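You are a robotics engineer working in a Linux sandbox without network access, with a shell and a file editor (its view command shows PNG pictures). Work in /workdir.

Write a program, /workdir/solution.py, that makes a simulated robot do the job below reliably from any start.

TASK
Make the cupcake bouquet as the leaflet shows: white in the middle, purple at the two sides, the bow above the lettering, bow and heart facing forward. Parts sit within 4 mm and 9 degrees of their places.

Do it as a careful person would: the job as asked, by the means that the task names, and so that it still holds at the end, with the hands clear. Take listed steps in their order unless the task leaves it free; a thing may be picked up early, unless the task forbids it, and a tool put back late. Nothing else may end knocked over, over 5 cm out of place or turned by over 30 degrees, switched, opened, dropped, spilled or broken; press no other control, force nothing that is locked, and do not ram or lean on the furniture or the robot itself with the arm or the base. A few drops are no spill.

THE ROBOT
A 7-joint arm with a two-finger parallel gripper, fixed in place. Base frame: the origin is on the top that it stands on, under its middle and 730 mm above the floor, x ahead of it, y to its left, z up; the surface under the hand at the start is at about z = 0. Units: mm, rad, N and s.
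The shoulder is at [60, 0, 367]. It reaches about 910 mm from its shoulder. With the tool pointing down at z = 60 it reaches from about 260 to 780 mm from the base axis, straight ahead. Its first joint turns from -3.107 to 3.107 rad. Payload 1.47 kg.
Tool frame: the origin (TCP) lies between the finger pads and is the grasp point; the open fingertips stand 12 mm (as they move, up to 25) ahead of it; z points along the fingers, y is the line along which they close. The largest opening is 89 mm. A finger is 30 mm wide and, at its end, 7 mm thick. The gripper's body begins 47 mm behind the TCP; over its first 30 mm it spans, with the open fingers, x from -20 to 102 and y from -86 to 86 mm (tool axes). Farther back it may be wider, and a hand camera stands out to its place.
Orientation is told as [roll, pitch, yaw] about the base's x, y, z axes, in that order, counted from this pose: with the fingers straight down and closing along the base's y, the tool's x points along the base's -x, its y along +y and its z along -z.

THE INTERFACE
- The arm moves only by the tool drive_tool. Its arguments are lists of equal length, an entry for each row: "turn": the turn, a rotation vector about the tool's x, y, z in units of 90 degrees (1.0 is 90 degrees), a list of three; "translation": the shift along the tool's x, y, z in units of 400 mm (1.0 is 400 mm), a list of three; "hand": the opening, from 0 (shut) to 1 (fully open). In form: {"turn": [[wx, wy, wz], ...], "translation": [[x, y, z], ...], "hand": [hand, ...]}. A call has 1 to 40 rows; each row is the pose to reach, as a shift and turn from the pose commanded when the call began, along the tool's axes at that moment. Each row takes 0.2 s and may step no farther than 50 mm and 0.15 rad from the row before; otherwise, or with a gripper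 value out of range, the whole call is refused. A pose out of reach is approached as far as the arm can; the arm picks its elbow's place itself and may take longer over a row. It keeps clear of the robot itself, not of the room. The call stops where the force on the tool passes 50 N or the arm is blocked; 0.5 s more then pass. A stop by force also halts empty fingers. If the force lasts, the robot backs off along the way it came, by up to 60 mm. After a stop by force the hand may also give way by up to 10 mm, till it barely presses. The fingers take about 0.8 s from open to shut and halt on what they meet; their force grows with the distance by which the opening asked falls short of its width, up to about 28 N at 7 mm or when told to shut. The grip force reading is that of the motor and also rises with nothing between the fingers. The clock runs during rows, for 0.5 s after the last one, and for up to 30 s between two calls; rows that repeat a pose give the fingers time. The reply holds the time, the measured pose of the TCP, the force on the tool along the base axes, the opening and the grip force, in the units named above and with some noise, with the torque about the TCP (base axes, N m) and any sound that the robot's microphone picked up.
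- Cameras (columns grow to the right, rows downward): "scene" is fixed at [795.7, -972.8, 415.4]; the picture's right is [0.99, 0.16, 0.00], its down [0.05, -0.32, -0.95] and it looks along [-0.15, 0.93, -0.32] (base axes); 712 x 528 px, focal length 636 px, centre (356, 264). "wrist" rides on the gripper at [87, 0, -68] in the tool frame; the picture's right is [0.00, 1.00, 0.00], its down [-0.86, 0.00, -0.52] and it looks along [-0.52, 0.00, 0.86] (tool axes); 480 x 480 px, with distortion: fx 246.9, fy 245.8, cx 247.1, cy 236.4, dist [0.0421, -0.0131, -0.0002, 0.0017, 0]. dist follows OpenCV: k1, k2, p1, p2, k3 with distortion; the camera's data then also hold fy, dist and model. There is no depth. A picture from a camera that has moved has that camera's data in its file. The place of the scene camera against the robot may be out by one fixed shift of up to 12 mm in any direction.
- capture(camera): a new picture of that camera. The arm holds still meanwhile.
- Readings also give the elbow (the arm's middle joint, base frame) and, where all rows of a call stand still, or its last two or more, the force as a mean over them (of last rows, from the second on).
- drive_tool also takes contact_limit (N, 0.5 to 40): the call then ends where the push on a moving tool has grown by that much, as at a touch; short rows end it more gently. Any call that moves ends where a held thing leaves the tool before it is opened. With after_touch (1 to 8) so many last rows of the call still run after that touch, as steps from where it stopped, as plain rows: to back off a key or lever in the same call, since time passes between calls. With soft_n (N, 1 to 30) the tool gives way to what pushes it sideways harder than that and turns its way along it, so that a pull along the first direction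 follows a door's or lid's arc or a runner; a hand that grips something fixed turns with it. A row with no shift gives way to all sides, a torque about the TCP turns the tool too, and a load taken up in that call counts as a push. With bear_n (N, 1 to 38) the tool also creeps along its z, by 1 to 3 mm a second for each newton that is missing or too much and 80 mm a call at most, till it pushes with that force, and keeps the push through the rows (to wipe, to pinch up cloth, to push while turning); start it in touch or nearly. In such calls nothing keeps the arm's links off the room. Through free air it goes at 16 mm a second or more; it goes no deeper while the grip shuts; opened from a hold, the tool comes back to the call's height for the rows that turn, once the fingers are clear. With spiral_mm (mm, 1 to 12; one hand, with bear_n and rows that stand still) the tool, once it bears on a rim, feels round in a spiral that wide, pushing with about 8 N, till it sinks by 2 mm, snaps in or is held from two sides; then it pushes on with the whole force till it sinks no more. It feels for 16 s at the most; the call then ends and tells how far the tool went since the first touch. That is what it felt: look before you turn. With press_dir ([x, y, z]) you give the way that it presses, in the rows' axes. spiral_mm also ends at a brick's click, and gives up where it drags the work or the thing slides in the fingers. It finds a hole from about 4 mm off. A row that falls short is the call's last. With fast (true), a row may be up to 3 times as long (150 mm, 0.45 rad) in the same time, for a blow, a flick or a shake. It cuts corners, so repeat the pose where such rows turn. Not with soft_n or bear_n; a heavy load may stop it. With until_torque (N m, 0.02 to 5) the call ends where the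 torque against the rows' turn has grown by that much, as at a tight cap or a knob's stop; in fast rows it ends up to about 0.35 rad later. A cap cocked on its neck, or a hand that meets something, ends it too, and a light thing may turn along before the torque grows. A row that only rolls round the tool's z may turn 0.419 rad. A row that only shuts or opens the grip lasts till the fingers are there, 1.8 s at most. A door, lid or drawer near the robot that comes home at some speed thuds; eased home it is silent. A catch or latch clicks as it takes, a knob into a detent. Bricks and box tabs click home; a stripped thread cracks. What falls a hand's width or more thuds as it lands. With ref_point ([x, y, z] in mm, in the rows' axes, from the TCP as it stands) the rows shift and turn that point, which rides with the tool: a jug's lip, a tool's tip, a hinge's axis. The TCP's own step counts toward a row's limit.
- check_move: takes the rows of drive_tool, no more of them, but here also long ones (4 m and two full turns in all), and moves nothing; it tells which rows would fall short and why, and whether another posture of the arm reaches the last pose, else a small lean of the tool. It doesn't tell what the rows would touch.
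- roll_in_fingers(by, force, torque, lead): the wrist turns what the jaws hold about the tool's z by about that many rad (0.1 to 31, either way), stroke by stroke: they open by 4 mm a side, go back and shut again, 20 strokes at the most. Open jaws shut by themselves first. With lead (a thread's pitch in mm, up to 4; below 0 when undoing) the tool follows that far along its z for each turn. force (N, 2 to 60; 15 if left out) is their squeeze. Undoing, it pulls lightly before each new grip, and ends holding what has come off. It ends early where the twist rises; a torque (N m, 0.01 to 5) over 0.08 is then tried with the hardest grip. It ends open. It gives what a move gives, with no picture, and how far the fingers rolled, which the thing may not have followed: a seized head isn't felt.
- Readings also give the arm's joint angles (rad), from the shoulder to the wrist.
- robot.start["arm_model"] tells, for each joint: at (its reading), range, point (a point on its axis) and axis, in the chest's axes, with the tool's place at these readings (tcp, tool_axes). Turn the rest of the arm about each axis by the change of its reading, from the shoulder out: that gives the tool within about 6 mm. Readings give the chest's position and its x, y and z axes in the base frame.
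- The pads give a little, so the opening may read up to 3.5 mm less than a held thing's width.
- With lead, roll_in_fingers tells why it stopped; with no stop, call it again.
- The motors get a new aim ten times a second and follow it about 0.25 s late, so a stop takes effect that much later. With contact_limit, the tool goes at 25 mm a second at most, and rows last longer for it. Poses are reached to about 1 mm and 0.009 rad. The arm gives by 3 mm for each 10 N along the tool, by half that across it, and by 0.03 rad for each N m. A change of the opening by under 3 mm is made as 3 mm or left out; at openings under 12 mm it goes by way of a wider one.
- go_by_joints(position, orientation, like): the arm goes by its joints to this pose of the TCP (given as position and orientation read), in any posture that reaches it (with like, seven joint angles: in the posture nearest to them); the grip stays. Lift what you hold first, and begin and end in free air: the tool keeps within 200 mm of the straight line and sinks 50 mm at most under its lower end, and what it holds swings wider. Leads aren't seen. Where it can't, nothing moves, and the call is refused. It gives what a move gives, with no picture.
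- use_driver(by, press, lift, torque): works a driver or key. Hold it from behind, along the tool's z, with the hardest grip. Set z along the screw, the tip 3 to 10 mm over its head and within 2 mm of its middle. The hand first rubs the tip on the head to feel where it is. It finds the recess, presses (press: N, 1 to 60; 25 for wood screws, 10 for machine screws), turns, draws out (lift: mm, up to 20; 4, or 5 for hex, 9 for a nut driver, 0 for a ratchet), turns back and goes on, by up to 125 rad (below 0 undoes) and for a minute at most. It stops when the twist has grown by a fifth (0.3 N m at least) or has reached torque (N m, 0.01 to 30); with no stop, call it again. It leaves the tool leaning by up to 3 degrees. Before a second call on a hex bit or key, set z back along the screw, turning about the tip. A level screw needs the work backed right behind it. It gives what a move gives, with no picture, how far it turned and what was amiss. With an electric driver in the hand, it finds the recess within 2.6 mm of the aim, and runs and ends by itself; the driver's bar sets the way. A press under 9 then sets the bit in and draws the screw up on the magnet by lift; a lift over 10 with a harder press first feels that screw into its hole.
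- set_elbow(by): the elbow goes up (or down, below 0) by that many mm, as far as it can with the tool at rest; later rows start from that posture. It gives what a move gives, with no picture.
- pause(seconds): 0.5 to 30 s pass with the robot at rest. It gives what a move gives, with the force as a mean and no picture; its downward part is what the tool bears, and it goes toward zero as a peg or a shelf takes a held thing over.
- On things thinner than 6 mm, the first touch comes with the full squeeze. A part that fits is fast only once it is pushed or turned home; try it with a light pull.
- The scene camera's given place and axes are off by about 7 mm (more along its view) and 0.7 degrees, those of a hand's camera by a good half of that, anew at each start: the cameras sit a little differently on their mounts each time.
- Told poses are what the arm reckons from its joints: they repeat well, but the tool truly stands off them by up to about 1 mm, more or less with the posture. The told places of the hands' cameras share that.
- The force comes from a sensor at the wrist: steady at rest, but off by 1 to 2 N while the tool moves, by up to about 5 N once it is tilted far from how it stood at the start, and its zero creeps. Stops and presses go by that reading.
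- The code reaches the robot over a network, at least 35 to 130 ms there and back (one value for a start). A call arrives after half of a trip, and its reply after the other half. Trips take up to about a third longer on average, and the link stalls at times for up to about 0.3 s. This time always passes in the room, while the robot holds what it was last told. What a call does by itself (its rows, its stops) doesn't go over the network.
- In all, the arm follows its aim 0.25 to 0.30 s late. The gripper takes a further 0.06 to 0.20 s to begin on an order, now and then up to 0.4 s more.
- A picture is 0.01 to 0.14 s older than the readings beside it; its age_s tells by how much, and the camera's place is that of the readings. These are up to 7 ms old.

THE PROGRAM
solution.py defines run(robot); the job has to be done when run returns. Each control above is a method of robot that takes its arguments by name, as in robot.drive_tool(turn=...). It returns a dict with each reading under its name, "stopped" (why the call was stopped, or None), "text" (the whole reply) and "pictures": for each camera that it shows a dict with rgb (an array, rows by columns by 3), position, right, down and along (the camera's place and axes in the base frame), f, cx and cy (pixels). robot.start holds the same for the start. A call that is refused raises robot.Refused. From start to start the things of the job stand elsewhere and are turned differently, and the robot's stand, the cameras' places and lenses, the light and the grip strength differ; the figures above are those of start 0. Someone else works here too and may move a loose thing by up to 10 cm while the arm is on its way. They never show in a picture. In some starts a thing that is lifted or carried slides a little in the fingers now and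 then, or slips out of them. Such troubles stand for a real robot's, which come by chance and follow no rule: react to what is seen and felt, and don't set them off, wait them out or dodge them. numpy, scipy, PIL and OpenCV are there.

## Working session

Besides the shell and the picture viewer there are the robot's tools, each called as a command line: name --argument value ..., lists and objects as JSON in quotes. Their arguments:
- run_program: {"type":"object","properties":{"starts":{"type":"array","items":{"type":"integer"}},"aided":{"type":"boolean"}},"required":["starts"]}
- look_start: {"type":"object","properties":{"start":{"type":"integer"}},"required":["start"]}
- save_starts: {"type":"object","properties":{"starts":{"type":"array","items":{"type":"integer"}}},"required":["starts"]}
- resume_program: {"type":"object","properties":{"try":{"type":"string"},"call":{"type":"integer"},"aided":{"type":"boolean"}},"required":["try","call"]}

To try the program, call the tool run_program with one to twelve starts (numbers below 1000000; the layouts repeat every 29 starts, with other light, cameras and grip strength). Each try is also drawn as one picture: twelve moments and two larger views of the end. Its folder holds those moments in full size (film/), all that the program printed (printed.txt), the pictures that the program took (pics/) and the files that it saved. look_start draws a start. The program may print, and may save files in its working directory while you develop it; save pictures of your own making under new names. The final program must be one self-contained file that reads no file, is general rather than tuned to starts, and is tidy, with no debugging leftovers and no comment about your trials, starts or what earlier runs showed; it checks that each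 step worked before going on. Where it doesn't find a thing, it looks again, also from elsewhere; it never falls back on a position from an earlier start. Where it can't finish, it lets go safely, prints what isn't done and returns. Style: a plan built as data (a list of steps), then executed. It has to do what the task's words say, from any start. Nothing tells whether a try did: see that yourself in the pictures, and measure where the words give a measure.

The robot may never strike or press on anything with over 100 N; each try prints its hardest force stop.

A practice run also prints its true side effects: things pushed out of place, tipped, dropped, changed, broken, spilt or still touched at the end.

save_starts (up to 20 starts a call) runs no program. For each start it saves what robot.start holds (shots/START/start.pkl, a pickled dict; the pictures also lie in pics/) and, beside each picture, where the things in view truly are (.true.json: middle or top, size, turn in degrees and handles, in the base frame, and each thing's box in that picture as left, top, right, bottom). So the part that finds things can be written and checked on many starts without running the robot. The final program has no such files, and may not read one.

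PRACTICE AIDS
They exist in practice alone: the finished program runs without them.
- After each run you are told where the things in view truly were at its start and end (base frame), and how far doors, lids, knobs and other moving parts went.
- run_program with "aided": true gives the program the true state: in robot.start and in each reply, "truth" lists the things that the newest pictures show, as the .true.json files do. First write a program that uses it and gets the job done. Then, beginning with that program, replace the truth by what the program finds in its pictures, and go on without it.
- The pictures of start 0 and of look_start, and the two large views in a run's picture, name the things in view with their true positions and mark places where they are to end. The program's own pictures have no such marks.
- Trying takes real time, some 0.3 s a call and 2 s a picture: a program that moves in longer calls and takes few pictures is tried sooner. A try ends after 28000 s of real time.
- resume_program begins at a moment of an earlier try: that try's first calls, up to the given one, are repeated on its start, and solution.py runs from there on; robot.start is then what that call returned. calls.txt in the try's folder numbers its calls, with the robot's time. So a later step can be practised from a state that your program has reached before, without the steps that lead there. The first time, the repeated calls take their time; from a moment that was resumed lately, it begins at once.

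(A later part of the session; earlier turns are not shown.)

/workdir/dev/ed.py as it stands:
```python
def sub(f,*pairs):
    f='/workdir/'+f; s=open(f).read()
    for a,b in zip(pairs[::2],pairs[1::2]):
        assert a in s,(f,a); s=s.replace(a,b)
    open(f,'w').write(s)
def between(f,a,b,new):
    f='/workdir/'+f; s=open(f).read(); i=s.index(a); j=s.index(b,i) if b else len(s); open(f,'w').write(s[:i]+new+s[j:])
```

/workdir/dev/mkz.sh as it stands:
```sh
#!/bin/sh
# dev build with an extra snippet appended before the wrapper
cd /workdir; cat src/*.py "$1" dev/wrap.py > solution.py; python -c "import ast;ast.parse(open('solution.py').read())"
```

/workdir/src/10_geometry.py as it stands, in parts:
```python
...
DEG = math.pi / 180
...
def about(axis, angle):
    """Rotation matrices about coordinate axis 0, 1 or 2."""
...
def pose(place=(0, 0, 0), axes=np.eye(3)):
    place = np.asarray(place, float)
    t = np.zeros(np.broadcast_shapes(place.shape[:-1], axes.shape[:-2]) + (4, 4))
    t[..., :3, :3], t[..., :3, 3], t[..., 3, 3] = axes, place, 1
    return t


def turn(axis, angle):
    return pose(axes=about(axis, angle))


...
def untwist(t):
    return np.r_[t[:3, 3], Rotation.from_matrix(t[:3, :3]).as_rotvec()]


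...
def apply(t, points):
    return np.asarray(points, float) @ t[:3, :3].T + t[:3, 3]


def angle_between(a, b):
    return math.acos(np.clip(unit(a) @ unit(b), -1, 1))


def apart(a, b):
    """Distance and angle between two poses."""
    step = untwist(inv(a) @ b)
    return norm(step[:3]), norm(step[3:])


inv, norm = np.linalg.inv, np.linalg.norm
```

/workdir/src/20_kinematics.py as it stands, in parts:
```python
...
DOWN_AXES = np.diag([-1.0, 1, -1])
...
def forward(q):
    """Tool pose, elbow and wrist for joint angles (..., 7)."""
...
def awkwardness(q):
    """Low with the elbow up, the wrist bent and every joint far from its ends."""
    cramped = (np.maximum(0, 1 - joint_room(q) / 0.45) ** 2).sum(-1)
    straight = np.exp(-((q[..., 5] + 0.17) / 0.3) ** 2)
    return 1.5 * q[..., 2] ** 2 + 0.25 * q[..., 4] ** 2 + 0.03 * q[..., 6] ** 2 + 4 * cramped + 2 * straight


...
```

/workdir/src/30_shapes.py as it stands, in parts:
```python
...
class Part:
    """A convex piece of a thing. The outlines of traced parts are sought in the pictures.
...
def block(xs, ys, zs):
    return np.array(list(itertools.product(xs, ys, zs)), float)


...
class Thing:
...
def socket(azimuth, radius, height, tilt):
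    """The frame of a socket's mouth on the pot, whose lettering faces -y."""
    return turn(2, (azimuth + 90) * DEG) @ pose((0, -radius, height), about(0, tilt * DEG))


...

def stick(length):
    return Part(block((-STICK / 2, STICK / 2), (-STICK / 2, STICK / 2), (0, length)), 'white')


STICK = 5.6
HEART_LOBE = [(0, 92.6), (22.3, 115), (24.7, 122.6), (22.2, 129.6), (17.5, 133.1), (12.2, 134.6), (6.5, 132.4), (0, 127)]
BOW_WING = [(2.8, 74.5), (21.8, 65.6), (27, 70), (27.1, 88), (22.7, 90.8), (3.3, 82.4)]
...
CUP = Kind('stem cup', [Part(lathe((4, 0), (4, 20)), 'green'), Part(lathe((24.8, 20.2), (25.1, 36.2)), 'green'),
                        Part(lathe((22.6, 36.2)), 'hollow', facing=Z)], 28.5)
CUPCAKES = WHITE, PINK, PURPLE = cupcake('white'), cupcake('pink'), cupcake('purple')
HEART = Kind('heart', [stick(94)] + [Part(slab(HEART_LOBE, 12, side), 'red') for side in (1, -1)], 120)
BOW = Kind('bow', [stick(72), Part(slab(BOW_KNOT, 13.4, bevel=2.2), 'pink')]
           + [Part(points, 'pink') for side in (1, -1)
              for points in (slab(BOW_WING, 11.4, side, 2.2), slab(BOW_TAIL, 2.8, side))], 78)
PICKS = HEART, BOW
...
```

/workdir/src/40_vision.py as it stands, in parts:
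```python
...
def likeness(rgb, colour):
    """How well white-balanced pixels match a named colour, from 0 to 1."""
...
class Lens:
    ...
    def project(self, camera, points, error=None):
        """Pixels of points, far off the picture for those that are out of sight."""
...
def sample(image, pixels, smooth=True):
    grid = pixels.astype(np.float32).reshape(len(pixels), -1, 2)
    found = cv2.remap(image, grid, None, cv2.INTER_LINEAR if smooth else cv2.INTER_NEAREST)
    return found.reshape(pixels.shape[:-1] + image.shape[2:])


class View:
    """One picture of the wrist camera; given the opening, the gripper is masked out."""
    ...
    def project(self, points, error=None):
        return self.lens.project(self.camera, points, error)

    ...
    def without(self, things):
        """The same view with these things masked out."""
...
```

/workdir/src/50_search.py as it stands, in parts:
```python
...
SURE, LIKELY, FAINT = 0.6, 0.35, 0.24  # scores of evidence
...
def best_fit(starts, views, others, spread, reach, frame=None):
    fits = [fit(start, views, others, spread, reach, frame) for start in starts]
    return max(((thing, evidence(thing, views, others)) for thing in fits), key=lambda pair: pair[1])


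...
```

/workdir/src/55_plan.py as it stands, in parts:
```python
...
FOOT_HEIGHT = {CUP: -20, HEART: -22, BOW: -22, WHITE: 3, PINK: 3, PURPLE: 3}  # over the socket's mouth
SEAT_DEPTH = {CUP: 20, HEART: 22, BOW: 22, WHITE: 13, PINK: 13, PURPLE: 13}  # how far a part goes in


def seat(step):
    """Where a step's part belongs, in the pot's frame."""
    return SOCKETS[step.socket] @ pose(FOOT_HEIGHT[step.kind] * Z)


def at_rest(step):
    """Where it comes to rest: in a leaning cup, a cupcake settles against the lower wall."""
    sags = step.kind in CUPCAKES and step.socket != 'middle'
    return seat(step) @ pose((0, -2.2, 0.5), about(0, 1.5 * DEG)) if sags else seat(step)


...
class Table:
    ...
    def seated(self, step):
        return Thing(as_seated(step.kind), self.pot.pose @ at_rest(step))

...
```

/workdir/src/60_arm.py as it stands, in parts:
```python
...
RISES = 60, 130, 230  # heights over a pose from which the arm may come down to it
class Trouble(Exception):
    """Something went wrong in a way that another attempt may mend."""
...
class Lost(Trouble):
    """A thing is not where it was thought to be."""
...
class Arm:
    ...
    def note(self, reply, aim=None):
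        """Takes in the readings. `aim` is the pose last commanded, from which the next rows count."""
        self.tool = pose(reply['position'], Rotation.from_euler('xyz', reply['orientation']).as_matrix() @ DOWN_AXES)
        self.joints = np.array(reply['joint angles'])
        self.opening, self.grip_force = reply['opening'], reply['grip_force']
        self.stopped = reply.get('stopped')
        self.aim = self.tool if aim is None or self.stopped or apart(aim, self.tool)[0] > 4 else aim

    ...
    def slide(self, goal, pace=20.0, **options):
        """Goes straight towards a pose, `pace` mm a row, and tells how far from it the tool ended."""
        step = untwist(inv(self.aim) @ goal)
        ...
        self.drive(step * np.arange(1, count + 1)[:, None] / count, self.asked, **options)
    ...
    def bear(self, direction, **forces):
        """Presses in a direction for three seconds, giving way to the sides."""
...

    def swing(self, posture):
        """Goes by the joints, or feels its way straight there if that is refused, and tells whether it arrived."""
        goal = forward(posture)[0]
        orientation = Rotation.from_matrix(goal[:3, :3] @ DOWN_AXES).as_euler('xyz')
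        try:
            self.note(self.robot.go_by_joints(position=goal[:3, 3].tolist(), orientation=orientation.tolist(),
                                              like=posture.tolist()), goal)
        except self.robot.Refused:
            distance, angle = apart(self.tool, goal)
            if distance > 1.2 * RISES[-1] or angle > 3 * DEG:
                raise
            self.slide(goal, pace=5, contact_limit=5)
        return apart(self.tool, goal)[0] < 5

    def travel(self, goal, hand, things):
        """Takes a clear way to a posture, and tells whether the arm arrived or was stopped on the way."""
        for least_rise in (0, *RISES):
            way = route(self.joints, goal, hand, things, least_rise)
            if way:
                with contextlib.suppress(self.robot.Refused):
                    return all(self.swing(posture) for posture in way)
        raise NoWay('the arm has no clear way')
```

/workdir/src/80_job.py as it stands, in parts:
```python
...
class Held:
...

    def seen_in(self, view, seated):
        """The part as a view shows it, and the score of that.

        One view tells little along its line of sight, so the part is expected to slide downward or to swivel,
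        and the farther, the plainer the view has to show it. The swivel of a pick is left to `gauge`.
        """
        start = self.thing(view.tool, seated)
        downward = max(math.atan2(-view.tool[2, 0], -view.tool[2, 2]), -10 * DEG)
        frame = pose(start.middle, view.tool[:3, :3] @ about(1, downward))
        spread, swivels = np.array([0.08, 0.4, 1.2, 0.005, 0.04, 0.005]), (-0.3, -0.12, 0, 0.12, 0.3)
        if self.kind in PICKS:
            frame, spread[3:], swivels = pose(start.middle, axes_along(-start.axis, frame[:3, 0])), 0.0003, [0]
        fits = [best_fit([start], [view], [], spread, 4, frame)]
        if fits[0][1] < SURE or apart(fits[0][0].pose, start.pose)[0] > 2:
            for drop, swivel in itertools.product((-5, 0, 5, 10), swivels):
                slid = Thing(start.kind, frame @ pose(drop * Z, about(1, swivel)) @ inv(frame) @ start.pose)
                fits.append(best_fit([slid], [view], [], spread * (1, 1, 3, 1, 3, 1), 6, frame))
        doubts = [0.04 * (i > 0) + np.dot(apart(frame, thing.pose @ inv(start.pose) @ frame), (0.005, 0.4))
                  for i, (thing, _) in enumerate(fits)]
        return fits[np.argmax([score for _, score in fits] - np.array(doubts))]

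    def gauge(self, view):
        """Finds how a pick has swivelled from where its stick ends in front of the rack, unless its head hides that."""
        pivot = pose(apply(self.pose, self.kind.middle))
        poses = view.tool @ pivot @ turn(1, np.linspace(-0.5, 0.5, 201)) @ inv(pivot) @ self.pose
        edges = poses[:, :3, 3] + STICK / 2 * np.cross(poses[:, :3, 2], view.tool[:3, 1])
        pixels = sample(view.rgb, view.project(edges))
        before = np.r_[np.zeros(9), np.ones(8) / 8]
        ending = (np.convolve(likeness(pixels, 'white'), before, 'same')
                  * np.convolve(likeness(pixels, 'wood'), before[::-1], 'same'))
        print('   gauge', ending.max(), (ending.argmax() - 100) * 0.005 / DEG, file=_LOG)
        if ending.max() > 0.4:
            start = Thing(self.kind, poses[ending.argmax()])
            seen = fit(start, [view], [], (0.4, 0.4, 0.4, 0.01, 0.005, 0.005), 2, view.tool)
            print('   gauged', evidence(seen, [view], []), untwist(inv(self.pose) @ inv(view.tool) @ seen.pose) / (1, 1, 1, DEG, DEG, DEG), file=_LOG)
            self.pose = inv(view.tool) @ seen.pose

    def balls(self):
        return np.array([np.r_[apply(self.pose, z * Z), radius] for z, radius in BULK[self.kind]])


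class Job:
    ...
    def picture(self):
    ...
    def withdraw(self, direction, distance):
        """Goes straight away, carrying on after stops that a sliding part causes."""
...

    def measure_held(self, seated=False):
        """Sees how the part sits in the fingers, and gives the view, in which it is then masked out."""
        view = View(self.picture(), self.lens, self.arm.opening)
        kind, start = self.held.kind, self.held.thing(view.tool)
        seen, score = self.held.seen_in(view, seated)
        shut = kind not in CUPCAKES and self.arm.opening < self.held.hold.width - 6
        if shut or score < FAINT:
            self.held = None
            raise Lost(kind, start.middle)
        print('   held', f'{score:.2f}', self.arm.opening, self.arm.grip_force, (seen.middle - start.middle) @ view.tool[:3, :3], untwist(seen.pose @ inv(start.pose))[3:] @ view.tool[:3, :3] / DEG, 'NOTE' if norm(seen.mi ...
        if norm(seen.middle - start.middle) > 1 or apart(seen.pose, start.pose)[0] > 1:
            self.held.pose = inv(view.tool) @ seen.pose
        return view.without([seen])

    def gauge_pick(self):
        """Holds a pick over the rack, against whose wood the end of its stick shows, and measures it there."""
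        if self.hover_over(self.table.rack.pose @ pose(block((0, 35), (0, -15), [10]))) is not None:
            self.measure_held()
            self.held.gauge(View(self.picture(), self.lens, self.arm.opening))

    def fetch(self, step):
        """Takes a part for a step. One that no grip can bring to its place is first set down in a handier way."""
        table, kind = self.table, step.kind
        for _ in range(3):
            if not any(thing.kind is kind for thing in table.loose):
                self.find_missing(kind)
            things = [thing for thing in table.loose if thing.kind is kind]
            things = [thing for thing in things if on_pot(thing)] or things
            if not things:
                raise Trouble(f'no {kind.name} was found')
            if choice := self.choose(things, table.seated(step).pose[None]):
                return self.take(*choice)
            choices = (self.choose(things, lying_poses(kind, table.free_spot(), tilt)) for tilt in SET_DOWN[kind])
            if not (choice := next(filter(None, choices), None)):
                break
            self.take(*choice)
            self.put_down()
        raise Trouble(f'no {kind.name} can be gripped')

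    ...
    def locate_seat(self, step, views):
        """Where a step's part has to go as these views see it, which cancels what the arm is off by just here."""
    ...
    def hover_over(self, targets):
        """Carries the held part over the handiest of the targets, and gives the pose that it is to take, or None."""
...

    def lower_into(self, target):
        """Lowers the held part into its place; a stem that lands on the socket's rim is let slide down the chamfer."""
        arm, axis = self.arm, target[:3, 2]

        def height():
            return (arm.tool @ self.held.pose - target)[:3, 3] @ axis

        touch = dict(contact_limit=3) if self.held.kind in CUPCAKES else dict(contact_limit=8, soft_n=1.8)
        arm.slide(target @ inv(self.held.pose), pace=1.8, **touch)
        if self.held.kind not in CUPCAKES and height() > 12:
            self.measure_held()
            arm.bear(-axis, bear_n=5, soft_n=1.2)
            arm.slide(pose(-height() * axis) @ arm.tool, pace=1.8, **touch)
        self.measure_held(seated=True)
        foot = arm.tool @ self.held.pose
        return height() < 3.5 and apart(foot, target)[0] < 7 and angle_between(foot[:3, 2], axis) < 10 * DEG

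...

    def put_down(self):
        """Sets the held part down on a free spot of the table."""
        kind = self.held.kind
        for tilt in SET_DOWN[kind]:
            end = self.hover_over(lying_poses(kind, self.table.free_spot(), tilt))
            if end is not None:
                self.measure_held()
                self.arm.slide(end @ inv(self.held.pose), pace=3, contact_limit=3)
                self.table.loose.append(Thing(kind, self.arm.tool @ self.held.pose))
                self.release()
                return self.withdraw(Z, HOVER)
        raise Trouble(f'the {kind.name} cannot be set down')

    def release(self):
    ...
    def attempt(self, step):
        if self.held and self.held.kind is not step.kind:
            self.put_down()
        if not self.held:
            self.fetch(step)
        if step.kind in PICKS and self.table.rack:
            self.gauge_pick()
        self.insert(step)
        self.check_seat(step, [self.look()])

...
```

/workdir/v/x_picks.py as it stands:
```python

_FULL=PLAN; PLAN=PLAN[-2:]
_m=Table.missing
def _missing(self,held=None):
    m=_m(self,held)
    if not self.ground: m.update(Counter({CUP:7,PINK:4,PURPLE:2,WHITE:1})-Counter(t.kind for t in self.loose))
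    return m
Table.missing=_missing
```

```bash
cd /workdir && python - <<'E'
import sys; sys.path.insert(0,'dev')
from ed import *
between('src/80_job.py','    def seen_in(self, view, seated):','    def balls(self):','''    def seen_in(self, view, seated):
        """The part as a view shows it, and the score of that.

        One view tells little along its line of sight, so the part is expected to slide downward or to swivel,
        and the farther, the plainer the view has to show it.
        """
        start = self.thing(view.tool, seated)
        downward = max(math.atan2(-view.tool[2, 0], -view.tool[2, 2]), -10 * DEG)
        frame = pose(start.middle, view.tool[:3, :3] @ about(1, downward))
        spread = np.array([0.08, 0.4, 1.2, 0.005, 0.04, 0.005])
        fits = [best_fit([start], [view], [], spread, 4, frame)]
        if fits[0][1] < SURE or apart(fits[0][0].pose, start.pose)[0] > 2:
            for drop, pitch in itertools.product((-5, 0, 5, 10), (-0.3, -0.12, 0, 0.12, 0.3)):
                slid = Thing(start.kind, frame @ pose(drop * Z, about(1, pitch)) @ inv(frame) @ start.pose)
                fits.append(best_fit([slid], [view], [], spread * (1, 1, 3, 1, 3, 1), 6, frame))
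        doubts = [0.04 * (i > 0) + np.dot(apart(frame, thing.pose @ inv(start.pose) @ frame), (0.005, 0.4))
                  for i, (thing, _) in enumerate(fits)]
        return fits[np.argmax([score for _, score in fits] - np.array(doubts))]

    def gauge(self, view):
        """Finds how a pick has slid and swivelled from where its stick and its head end, seen against the rack."""
        def moved(x):
            return pivot @ turn(1, x[0] / 100) @ inv(pivot) @ self.pose @ pose(x[1] * Z)

        def misfit(x):
            tops = [view.project(apply(view.tool @ moved(x), part.points))[:, 1].min() for part in self.kind.parts]
            return norm(np.r_[pixels[ends.argmax(1), 1] - (tops[0], min(tops[1:])), 0.3 * x[1]]) ** 2

        pivot = pose(apply(self.pose, self.kind.middle))
        pixels = view.project(apply(view.tool, np.linspace((-120, 0, 60), (60, 0, 60), 300)))
        head, stick, wood = (likeness(sample(view.rgb, pixels), c) for c in (self.kind.parts[1].colour, 'white', 'wood'))
        before = np.r_[np.zeros(9), np.ones(8) / 8]
        ends = np.array([np.convolve(inner, before, 'same') * np.convolve(outer, before[::-1], 'same')
                         for inner, outer in ((stick, wood), (head, stick))])
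        print('   gauge', ends.max(1), minimize(misfit, np.zeros(2)).x, file=_LOG)
        if ends.max(1).min() > 0.4:
            self.pose = moved(minimize(misfit, np.zeros(2)).x)

''')
sub('src/30_shapes.py','''def stick(length):
    return Part(block((-STICK / 2, STICK / 2), (-STICK / 2, STICK / 2), (0, length)), 'white')


STICK = 5.6
''','''def shaft(length):
    return Part(block((-2.8, 2.8), (-2.8, 2.8), (0, length)), 'white')


''','stick(94)','shaft(94)','stick(72)','shaft(72)')
between('src/80_job.py','    def measure_held(self, seated=False):','    def fetch(self, step):','''    def measure_held(self, seated=False):
        """Sees how the part sits in the fingers, and gives the view, in which it is then masked out.

        A pick shows too little of itself for that, so it is only felt to be there.
        """
        arm, kind = self.arm, self.held.kind
        view = View(self.picture(), self.lens, arm.opening)
        start = self.held.thing(view.tool)
        seen, score = (start, 0) if kind in PICKS else self.held.seen_in(view, seated)
        felt = arm.opening > arm.asked + (0.5 if kind in CUPCAKES else 2) and arm.grip_force > 0.7
        print('   held', f'{score:.2f}', self.arm.opening, self.arm.grip_force, (seen.middle - start.middle) @ view.tool[:3, :3], untwist(seen.pose @ inv(start.pose))[3:] @ view.tool[:3, :3] / DEG, 'NOTE' if norm(seen.middle - start.middle) > 2.5 or 0 < score < 0.35 else '', file=_LOG)
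        if not felt and (kind not in CUPCAKES or score < FAINT):
            self.held = None
            raise Lost(kind, start.middle)
        if score > FAINT and max(norm(seen.middle - start.middle), apart(seen.pose, start.pose)[0]) > 1:
            self.held.pose = inv(view.tool) @ seen.pose
        return view.without([seen])

    def gauge_pick(self):
        """Measures the held pick over the rack, against whose wood its stick shows, unless its head hides that."""
        pick = self.held.thing(np.eye(4))
        if self.table.rack and angle_between(pick.axis, self.mount[:3, 3] - pick.middle) > 30 * DEG:
            if self.hover_over(self.table.rack.pose @ pose(block((0, 35), (0, -15), [10]))) is not None:
                self.held.gauge(View(self.picture(), self.lens))

''')
between('src/80_job.py','    def lower_into(self, target):','    def put_down(self):','''    def lower_into(self, step, target):
        """Lowers the held part into its place and tells whether it went in.

        A stem that lands on the socket's rim is let slide down the chamfer.
        """
        arm, axis = self.arm, target[:3, 2]

        def height():
            return (arm.tool @ self.held.pose - target)[:3, 3] @ axis

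        touch = dict(contact_limit=3) if step.kind in CUPCAKES else dict(contact_limit=8, soft_n=1.8)
        arm.slide(target @ inv(self.held.pose), pace=1.8, **touch)
        if step.kind not in CUPCAKES and height() > 12:
            self.measure_held()
            arm.bear(-axis, bear_n=5, soft_n=1.2)
            arm.slide(pose(-height() * axis) @ arm.tool, pace=1.8, **touch)
        self.measure_held(seated=True)
        if step.kind in PICKS:
            return height() < 12 and self.resists(-self.table.seated(step).pose[:3, 1])
        foot = arm.tool @ self.held.pose
        return height() < 3.5 and apart(foot, target)[0] < 7 and angle_between(foot[:3, 2], axis) < 10 * DEG

    def resists(self, direction):
        """Whether the held pick resists a light push, as it does once its stick is in the socket."""
        home = self.arm.aim
        left = self.arm.slide(pose(9 * direction) @ home, pace=0.6, contact_limit=2)
        print('   tug', 9 - left, bool(self.arm.stopped), file=_LOG)
        self.arm.slide(home)
        return left > 2

    def insert(self, step):
        """Puts the held part in its place, and tells whether it went in."""
        arm = self.arm
        planned = self.table.seated(step).pose
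        end = self.hover_over(planned[None])
        if end is None:
            self.put_down()
            raise Trouble(f'the {step.kind.name} needs another grip')
        spin, depth = inv(planned) @ end, SEAT_DEPTH[step.kind]
        views = [self.measure_held()]
        target = self.locate_seat(step, views) @ spin
        top = arm.tool[:3, 3]
        try:
            for x, y in NUDGES[step.kind]:
                if arm.slide(target @ pose((x, y, depth + 12)) @ inv(self.held.pose), pace=5, contact_limit=3) > 5:
                    break
                target = self.locate_seat(step, views + [self.measure_held()]) @ spin
                arm.slide(target @ pose((x, y, depth + 4)) @ inv(self.held.pose), pace=4, contact_limit=3)
                if self.lower_into(step, target @ pose((x, y, 0))):
                    self.release()
                    self.table.done.append(step)
                    return True
                self.withdraw(target[:3, 2], depth + 8 - (arm.tool @ self.held.pose - target)[:3, 3] @ target[:3, 2])
            self.failed.append(target @ inv(self.held.pose))
            return False
        finally:
            self.withdraw(target[:3, 2], (top - arm.tool[:3, 3]) @ target[:3, 2])

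''')
sub('src/80_job.py','''        if step.kind in PICKS and self.table.rack:
            self.gauge_pick()
        self.insert(step)
''','''        if not self.insert(step):
            if step.kind in PICKS:
                self.gauge_pick()
            raise Trouble(f'the {step.kind.name} did not go in')
''')
sub('src/55_plan.py','''# how far a part goes in
''','''# how far a part goes in
NUDGES = {CUP: [(0, 0), (2.5, 0), (0, 2.5), (-2.5, 0), (0, -2.5)],  # where to aim, one try after the other
          **{kind: [(0, 0), (1, 0), (0, 1), (-1, 0), (0, -1)] for kind in CUPCAKES},
          **{kind: [(0, 0), (3, 0), (-3, 0), (0, 2), (0, -2), (6, 0), (-6, 0)] for kind in PICKS}}
SAG = {BOW: turn(0, 1.7 * DEG), **{kind: pose((0, -2.2, 0.5), about(0, 1.5 * DEG)) for kind in CUPCAKES}}
''','''    """Where it comes to rest: in a leaning cup, a cupcake settles against the lower wall."""
    sags = step.kind in CUPCAKES and step.socket != 'middle'
    return seat(step) @ pose((0, -2.2, 0.5), about(0, 1.5 * DEG)) if sags else seat(step)
''','''    """Where it comes to rest: in a leaning seat with some play, a part settles against the lower wall."""
    return seat(step) @ SAG[step.kind] if step.kind in SAG and step.socket != 'middle' else seat(step)
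''')
between('src/60_arm.py','    def swing(self, posture):','    def travel(','''    def swing(self, posture):
        """Goes by the joints and tells whether it arrived.

        If that is refused, it feels its way straight there or, if the tool has to turn, goes in two halves.
        """
        goal = forward(posture)[0]
        orientation = Rotation.from_matrix(goal[:3, :3] @ DOWN_AXES).as_euler('xyz')
        try:
            self.note(self.robot.go_by_joints(position=goal[:3, 3].tolist(), orientation=orientation.tolist(),
                                              like=posture.tolist()), goal)
        except self.robot.Refused:
            distance, angle = apart(self.tool, goal)
            if angle > 15 * DEG:
                return self.swing((self.joints + posture) / 2) and self.swing(posture)
            if distance > 1.2 * RISES[-1] or angle > 3 * DEG:
                raise
            self.slide(goal, pace=5, contact_limit=5)
        return apart(self.tool, goal)[0] < 5

''')
sub('src/20_kinematics.py','''    """Low with the elbow up, the wrist bent and every joint far from its ends."""''','''    """Low with the elbow up, the wrist bent forward and every joint far from its ends."""''',
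"straight = np.exp(-((q[..., 5] + 0.17) / 0.3) ** 2)","straight = np.exp(-(np.maximum(q[..., 5] + 0.17, 0) / 0.3) ** 2)","2 * straight","3 * straight")
E
cat v/x_picks.py > v/x_picks2.py; cat >> v/x_picks2.py <<'E'
_ins=Job.insert
def insert(self,step):
    keep=self.held.pose.copy(); self.gauge_pick(); self.held.pose=keep
    self.resists(self.arm.tool[:3,1])
    return _ins(self,step)
Job.insert=insert
E
dev/mkz.sh v/x_picks2.py
```

```text
(no output)
```

run_program --starts '[2,20,1,5,6,7]' --aided true

```text
start 2: the program ran to its end; ended at 163 s after 97 calls; force stops 0; side effects: none; picture: runs/033_start2/film.png
truly, at the start (base frame, mm): bouquet pot middle [382.0, -235.0, 59.0], turned 3.0 degrees; green stem cup middle [830.0, -281.0, 27.0], turned -180.0 degrees; green stem cup middle [720.0, -234.0, 20.0], turned -59.0 degrees; green stem cup middle [562.0, -514.0, 19.0], turned -9.0 degrees; green stem cup middle [637.0, -256.0, 29.0], turned 174.0 degrees; green stem cup middle [536.0, -207.0, 19.0], turned -38.0 degrees; green stem cup middle [560.0, -322.0, 29.0], turned 174.0 degrees; green stem cup middle [569.0, -435.0, 19.0], turned 156.0 degrees; white rose cupcake middle [125.0, -209.0, 28.0], turned 112.0 degrees; purple rose cupcake middle [28.0, -427.0, 24.0], turned -106.0 degrees; pink rose cupcake middle [190.0, -183.0, 28.0], turned -154.0 degrees; pink rose cupcake middle [-5.0, -262.0, 28.0], turned -107.0 degrees; purple rose cupcake middle [218.0, -251.0, 28.0], turned -60.0 degrees; pink rose cupcake middle [60.0, -236.0, 28.0], turned -13.0 degrees; pink rose cupcake middle [153.0, -278.0, 28.0], turned 34.0 degrees; pink bow pick middle [769.0, -344.0, 55.0], turned 174.0 degrees
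truly, at the end (base frame, mm): bouquet pot middle [382.0, -235.0, 59.0], turned 3.0 degrees; green stem cup middle [830.0, -281.0, 27.0], turned -180.0 degrees; green stem cup middle [721.0, -234.0, 20.0], turned -57.0 degrees; green stem cup middle [562.0, -514.0, 19.0], turned -9.0 degrees; green stem cup middle [638.0, -256.0, 29.0], turned 174.0 degrees; green stem cup middle [536.0, -207.0, 19.0], turned -38.0 degrees; green stem cup middle [561.0, -322.0, 29.0], turned 174.0 degrees; green stem cup middle [569.0, -435.0, 19.0], turned 156.0 degrees; white rose cupcake middle [125.0, -209.0, 28.0], turned 112.0 degrees; purple rose cupcake middle [28.0, -427.0, 24.0], turned -106.0 degrees; pink rose cupcake middle [190.0, -183.0, 28.0], turned -154.0 degrees; pink rose cupcake middle [-5.0, -262.0, 28.0], turned -107.0 degrees; purple rose cupcake middle [218.0, -251.0, 28.0], turned -60.0 degrees; pink rose cupcake middle [60.0, -236.0, 28.0], turned -13.0 degrees; pink rose cupcake middle [153.0, -278.0, 28.0], turned 34.0 degrees; pink bow pick middle [387.0, -328.0, 112.0], turned -177.0 degrees

start 20: the program ran to its end; ended at 618 s after 404 calls; force stops 0; side effects: none; picture: runs/033_start20/film.png
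truly, at the start (base frame, mm): bouquet pot middle [397.0, -415.0, 59.0], turned 174.0 degrees; green stem cup middle [706.0, -145.0, 19.0], turned 74.0 degrees; green stem cup middle [690.0, -281.0, 29.0], turned -180.0 degrees; green stem cup middle [690.0, -355.0, 29.0], turned -180.0 degrees; green stem cup middle [620.0, -281.0, 29.0], turned -180.0 degrees; green stem cup middle [550.0, -281.0, 29.0], turned -180.0 degrees; green stem cup middle [565.0, -448.0, 19.0], turned 165.0 degrees; green stem cup middle [590.0, -545.0, 19.0], turned 88.0 degrees; white rose cupcake middle [125.0, -267.0, 28.0], turned 98.0 degrees; purple rose cupcake middle [124.0, -494.0, 24.0], turned -72.0 degrees; pink rose cupcake middle [194.0, -257.0, 28.0], turned -168.0 degrees; pink rose cupcake middle [-50.0, -343.0, 27.0], turned 100.0 degrees; purple rose cupcake middle [204.0, -330.0, 28.0], turned -74.0 degrees; pink rose cupcake middle [55.0, -277.0, 28.0], turned -27.0 degrees; pink rose cupcake middle [221.0, -517.0, 24.0], turned 120.0 degrees; pink bow pick middle [760.0, -355.0, 55.0], turned -180.0 degrees
truly, at the end (base frame, mm): bouquet pot middle [397.0, -415.0, 59.0], turned 174.0 degrees; green stem cup middle [706.0, -145.0, 19.0], turned 74.0 degrees; green stem cup middle [690.0, -280.0, 29.0], turned -180.0 degrees; green stem cup middle [690.0, -354.0, 29.0], turned -180.0 degrees; green stem cup middle [620.0, -281.0, 29.0], turned -180.0 degrees; green stem cup middle [550.0, -281.0, 29.0], turned -180.0 degrees; green stem cup middle [565.0, -448.0, 19.0], turned 165.0 degrees; green stem cup middle [590.0, -545.0, 19.0], turned 88.0 degrees; white rose cupcake middle [125.0, -267.0, 28.0], turned 98.0 degrees; purple rose cupcake middle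 [124.0, -494.0, 24.0], turned -72.0 degrees; pink rose cupcake middle [194.0, -257.0, 28.0], turned -168.0 degrees; pink rose cupcake middle [-50.0, -343.0, 27.0], turned 100.0 degrees; purple rose cupcake middle [204.0, -330.0, 28.0], turned -74.0 degrees; pink rose cupcake middle [55.0, -277.0, 28.0], turned -27.0 degrees; pink rose cupcake middle [221.0, -517.0, 24.0], turned 120.0 degrees; pink bow pick middle [407.0, -322.0, 112.0], turned -6.0 degrees

start 1: the program ran to its end; ended at 154 s after 103 calls; force stops 0; side effects: none; picture: runs/033_start1/film.png
truly, at the start (base frame, mm): bouquet pot middle [382.0, -24.0, 59.0], turned -45.0 degrees; green stem cup middle [573.0, 358.0, 19.0], turned -8.0 degrees; green stem cup middle [421.0, 176.0, 19.0], turned 39.0 degrees; green stem cup middle [633.0, 131.0, 29.0], turned -135.0 degrees; green stem cup middle [531.0, 134.0, 29.0], turned -135.0 degrees; green stem cup middle [482.0, 84.0, 29.0], turned -135.0 degrees; green stem cup middle [604.0, -50.0, 19.0], turned -116.0 degrees; green stem cup middle [583.0, 81.0, 29.0], turned -135.0 degrees; white rose cupcake middle [135.0, -184.0, 28.0], turned 151.0 degrees; purple rose cupcake middle [160.0, -315.0, 28.0], turned -8.0 degrees; pink rose cupcake middle [169.0, -123.0, 28.0], turned -115.0 degrees; pink rose cupcake middle [67.0, -307.0, 28.0], turned -68.0 degrees; purple rose cupcake middle [430.0, -259.0, 24.0], turned -61.0 degrees; pink rose cupcake middle [101.0, -246.0, 28.0], turned 26.0 degrees; pink rose cupcake middle [200.0, -220.0, 28.0], turned 73.0 degrees; pink bow pick middle [682.0, 180.0, 55.0], turned -135.0 degrees
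truly, at the end (base frame, mm): bouquet pot middle [382.0, -24.0, 59.0], turned -45.0 degrees; green stem cup middle [573.0, 358.0, 19.0], turned -8.0 degrees; green stem cup middle [421.0, 176.0, 19.0], turned 39.0 degrees; green stem cup middle [633.0, 131.0, 29.0], turned -135.0 degrees; green stem cup middle [531.0, 134.0, 29.0], turned -135.0 degrees; green stem cup middle [481.0, 84.0, 29.0], turned -135.0 degrees; green stem cup middle [604.0, -50.0, 19.0], turned -116.0 degrees; green stem cup middle [583.0, 82.0, 29.0], turned -135.0 degrees; white rose cupcake middle [135.0, -184.0, 28.0], turned 151.0 degrees; purple rose cupcake middle [160.0, -315.0, 28.0], turned -8.0 degrees; pink rose cupcake middle [169.0, -123.0, 28.0], turned -115.0 degrees; pink rose cupcake middle [67.0, -307.0, 28.0], turned -68.0 degrees; purple rose cupcake middle [430.0, -259.0, 24.0], turned -61.0 degrees; pink rose cupcake middle [101.0, -246.0, 28.0], turned 26.0 degrees; pink rose cupcake middle [200.0, -220.0, 28.0], turned 73.0 degrees; pink bow pick middle [315.0, -90.0, 112.0], turned -45.0 degrees

start 5: the program ran to its end; ended at 166 s after 98 calls; force stops 0; side effects: none; picture: runs/033_start5/film.png
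truly, at the start (base frame, mm): bouquet pot middle [355.0, -272.0, 59.0], turned -176.0 degrees; green stem cup middle [710.0, -181.0, 29.0], turned -180.0 degrees; green stem cup middle [640.0, -181.0, 29.0], turned -180.0 degrees; green stem cup middle [531.0, -426.0, 19.0], turned -64.0 degrees; green stem cup middle [570.0, -181.0, 29.0], turned -180.0 degrees; green stem cup middle [475.0, -62.0, 19.0], turned -159.0 degrees; green stem cup middle [473.0, -238.0, 20.0], turned -105.0 degrees; green stem cup middle [570.0, -255.0, 29.0], turned -180.0 degrees; white rose cupcake middle [101.0, -250.0, 28.0], turned 115.0 degrees; purple rose cupcake middle [69.0, -347.0, 28.0], turned 162.0 degrees; pink rose cupcake middle [344.0, -114.0, 24.0], turned 72.0 degrees; pink rose cupcake middle [-26.0, -309.0, 28.0], turned -104.0 degrees; purple rose cupcake middle [196.0, -288.0, 28.0], turned -57.0 degrees; pink rose cupcake middle [37.0, -280.0, 28.0], turned -10.0 degrees; pink rose cupcake middle [132.0, -317.0, 28.0], turned 37.0 degrees; pink bow pick middle [710.0, -255.0, 55.0], turned -180.0 degrees
truly, at the end (base frame, mm): bouquet pot middle [307.0, -324.0, 59.0], turned -175.0 degrees; green stem cup middle [710.0, -181.0, 29.0], turned 180.0 degrees; green stem cup middle [640.0, -181.0, 29.0], turned 180.0 degrees; green stem cup middle [531.0, -426.0, 19.0], turned -64.0 degrees; green stem cup middle [570.0, -181.0, 29.0], turned 180.0 degrees; green stem cup middle [475.0, -62.0, 19.0], turned -159.0 degrees; green stem cup middle [473.0, -239.0, 20.0], turned -106.0 degrees; green stem cup middle [570.0, -255.0, 29.0], turned 180.0 degrees; white rose cupcake middle [101.0, -250.0, 28.0], turned 115.0 degrees; purple rose cupcake middle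 [69.0, -347.0, 28.0], turned 162.0 degrees; pink rose cupcake middle [344.0, -114.0, 24.0], turned 72.0 degrees; pink rose cupcake middle [-26.0, -309.0, 28.0], turned -104.0 degrees; purple rose cupcake middle [196.0, -288.0, 28.0], turned -57.0 degrees; pink rose cupcake middle [37.0, -280.0, 28.0], turned -10.0 degrees; pink rose cupcake middle [132.0, -317.0, 28.0], turned 37.0 degrees; pink bow pick middle [299.0, -230.0, 112.0], turned 5.0 degrees

start 6: the program ran to its end; ended at 159 s after 101 calls; force stops 0; side effects: none; picture: runs/033_start6/film.png
truly, at the start (base frame, mm): bouquet pot middle [463.0, -109.0, 59.0], turned -120.0 degrees; green stem cup middle [576.0, 279.0, 19.0], turned 52.0 degrees; green stem cup middle [406.0, 211.0, 19.0], turned -82.0 degrees; green stem cup middle [694.0, 162.0, 27.0], turned -31.0 degrees; green stem cup middle [604.0, 104.0, 29.0], turned -136.0 degrees; green stem cup middle [555.0, 55.0, 29.0], turned -136.0 degrees; green stem cup middle [606.0, 2.0, 29.0], turned -136.0 degrees; green stem cup middle [699.0, 16.0, 16.0], turned -149.0 degrees; white rose cupcake middle [165.0, -195.0, 28.0], turned 131.0 degrees; purple rose cupcake middle [306.0, -371.0, 24.0], turned -61.0 degrees; pink rose cupcake middle [217.0, -149.0, 28.0], turned -135.0 degrees; pink rose cupcake middle [59.0, -287.0, 28.0], turned -88.0 degrees; purple rose cupcake middle [295.0, -225.0, 28.0], turned 87.0 degrees; pink rose cupcake middle [112.0, -241.0, 28.0], turned 6.0 degrees; pink rose cupcake middle [213.0, -251.0, 28.0], turned 53.0 degrees; pink bow pick middle [756.0, 149.0, 55.0], turned -136.0 degrees
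truly, at the end (base frame, mm): bouquet pot middle [463.0, -109.0, 59.0], turned -120.0 degrees; green stem cup middle [576.0, 279.0, 19.0], turned 52.0 degrees; green stem cup middle [406.0, 211.0, 19.0], turned -82.0 degrees; green stem cup middle [694.0, 162.0, 27.0], turned -31.0 degrees; green stem cup middle [605.0, 104.0, 29.0], turned -136.0 degrees; green stem cup middle [555.0, 55.0, 29.0], turned -136.0 degrees; green stem cup middle [606.0, 2.0, 29.0], turned -136.0 degrees; green stem cup middle [699.0, 16.0, 16.0], turned -149.0 degrees; white rose cupcake middle [165.0, -195.0, 28.0], turned 131.0 degrees; purple rose cupcake middle [306.0, -371.0, 24.0], turned -61.0 degrees; pink rose cupcake middle [217.0, -149.0, 28.0], turned -135.0 degrees; pink rose cupcake middle [59.0, -287.0, 28.0], turned -88.0 degrees; purple rose cupcake middle [295.0, -225.0, 28.0], turned 87.0 degrees; pink rose cupcake middle [112.0, -241.0, 28.0], turned 6.0 degrees; pink rose cupcake middle [213.0, -251.0, 28.0], turned 53.0 degrees; pink bow pick middle [382.0, -62.0, 112.0], turned 60.0 degrees

start 7: the program ran to its end; ended at 148 s after 95 calls; force stops 0; side effects: none; picture: runs/033_start7/film.png
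truly, at the start (base frame, mm): bouquet pot middle [339.0, 144.0, 59.0], turned -121.0 degrees; green stem cup middle [608.0, 414.0, 29.0], turned -125.0 degrees; green stem cup middle [567.0, 357.0, 29.0], turned -125.0 degrees; green stem cup middle [699.0, 198.0, 19.0], turned -161.0 degrees; green stem cup middle [527.0, 300.0, 29.0], turned -125.0 degrees; green stem cup middle [486.0, 242.0, 29.0], turned -125.0 degrees; green stem cup middle [478.0, -3.0, 19.0], turned 3.0 degrees; green stem cup middle [646.0, 122.0, 19.0], turned 18.0 degrees; white rose cupcake middle [216.0, -87.0, 28.0], turned 126.0 degrees; purple rose cupcake middle [185.0, -229.0, 28.0], turned -144.0 degrees; pink rose cupcake middle [273.0, -46.0, 28.0], turned -140.0 degrees; pink rose cupcake middle [102.0, -168.0, 28.0], turned -93.0 degrees; purple rose cupcake middle [539.0, -78.0, 24.0], turned 150.0 degrees; pink rose cupcake middle [159.0, -127.0, 28.0], turned 1.0 degrees; pink rose cupcake middle [311.0, -128.0, 28.0], turned 174.0 degrees; pink bow pick middle [668.0, 371.0, 55.0], turned -125.0 degrees
truly, at the end (base frame, mm): bouquet pot middle [339.0, 144.0, 59.0], turned -121.0 degrees; green stem cup middle [608.0, 414.0, 29.0], turned -125.0 degrees; green stem cup middle [567.0, 357.0, 29.0], turned -125.0 degrees; green stem cup middle [699.0, 198.0, 19.0], turned -161.0 degrees; green stem cup middle [527.0, 300.0, 29.0], turned -125.0 degrees; green stem cup middle [486.0, 242.0, 29.0], turned -125.0 degrees; green stem cup middle [478.0, -3.0, 19.0], turned 3.0 degrees; green stem cup middle [646.0, 122.0, 19.0], turned 18.0 degrees; white rose cupcake middle [216.0, -87.0, 28.0], turned 126.0 degrees; purple rose cupcake middle [185.0, -229.0, 28.0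], turned -144.0 degrees; pink rose cupcake middle [273.0, -46.0, 28.0], turned -140.0 degrees; pink rose cupcake middle [102.0, -168.0, 28.0], turned -93.0 degrees; purple rose cupcake middle [539.0, -78.0, 24.0], turned 150.0 degrees; pink rose cupcake middle [159.0, -127.0, 28.0], turned 1.0 degrees; pink rose cupcake middle [311.0, -128.0, 28.0], turned 174.0 degrees; pink bow pick middle [258.0, 192.0, 112.0], turned 59.0 degrees
```

```bash
cd /workdir && ls runs | tail -12 && grep -h "gauge\|tug" runs/033*/dev.txt | head -60; wc -l src/*.py
```

```text
031_start13
031_start5
032_start13
032_start2
032_start20
032_start3
033_start1
033_start2
033_start20
033_start5
033_start6
033_start7
   gauge [0.98 0.89] [-0.85  1.71]
c48 p19 gauge_pick [] -> None (0.1s)
   tug 8.303575098316193 False
   tug -0.1432031410732204 True
   gauge [0.26 1.  ] [ 5.48 -0.01]
c80 p28 gauge_pick [] -> None (0.1s)
   tug 8.670675516698534 False
   tug 0.3448470931415546 True
c45 p18 gauge_pick [] -> None (0.0s)
   tug 8.535920104714357 False
   tug 0.8067583629150281 True
c75 p25 gauge_pick [] -> None (0.0s)
   tug 8.486868772033056 False
   tug 0.21532073332559953 True
c44 p18 gauge_pick [] -> None (0.0s)
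   tug 8.661656276221688 False
   tug 0.5959078990002187 True
c74 p26 gauge_pick [] -> None (0.0s)
   tug 8.583024901444224 False
   tug 0.3804440671621325 True
   gauge [0.99 0.89] [ 3.91 -6.67]
c124 p43 gauge_pick [] -> None (0.1s)
   tug 8.209834508508827 False
   tug 1.2239757588962155 True
   gauge [1.   0.89] [ 4.09 -0.16]
c184 p63 gauge_pick [] -> None (0.0s)
   tug 7.862489998494772 False
   tug 0.9044418496991824 True
   gauge [0.98 0.88] [3.75 0.14]
c244 p83 gauge_pick [] -> None (0.0s)
   tug 8.278707579247087 False
   tug 1.1236698484476495 True
   gauge [1.   0.88] [ 3.9  -0.35]
c304 p103 gauge_pick [] -> None (0.0s)
   tug 8.708640443500315 False
   tug 1.0367076725501025 True
   gauge [1.  0.9] [4.32 0.07]
c364 p123 gauge_pick [] -> None (0.0s)
   tug 8.379996109127203 False
   tug 0.7987046643824449 True
   gauge [0.   0.85] [-191.81    4.91]
c47 p19 gauge_pick [] -> None (0.1s)
   tug 8.565993713144817 False
   tug 0.39875141435105377 True
   gauge [0.96 1.  ] [-1.05  0.92]
c76 p27 gauge_pick [] -> None (0.1s)
   tug 8.403367070586851 False
   tug 0.2988328291844464 True
c45 p18 gauge_pick [] -> None (0.0s)
   tug 7.9829505824472555 False
   tug 1.0769509525864613 True
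c73 p25 gauge_pick [] -> None (0.0s)
   tug 7.9409980246047 False
   tug 0.4315199746145346 True
c44 p18 gauge_pick [] -> None (0.0s)
   tug 8.735993030909002 False
   tug 1.210385982155766 True
   gauge [0. 0.] [-32.91 133.84]
c73 p26 gauge_pick [] -> None (0.1s)
   tug 8.708238924087949 False
   91 src/10_geometry.py
  103 src/20_kinematics.py
  151 src/30_shapes.py
  291 src/40_vision.py
  167 src/50_search.py
  147 src/55_plan.py
  157 src/60_arm.py
  115 src/70_grips.py
  531 src/80_job.py
 1753 total
```

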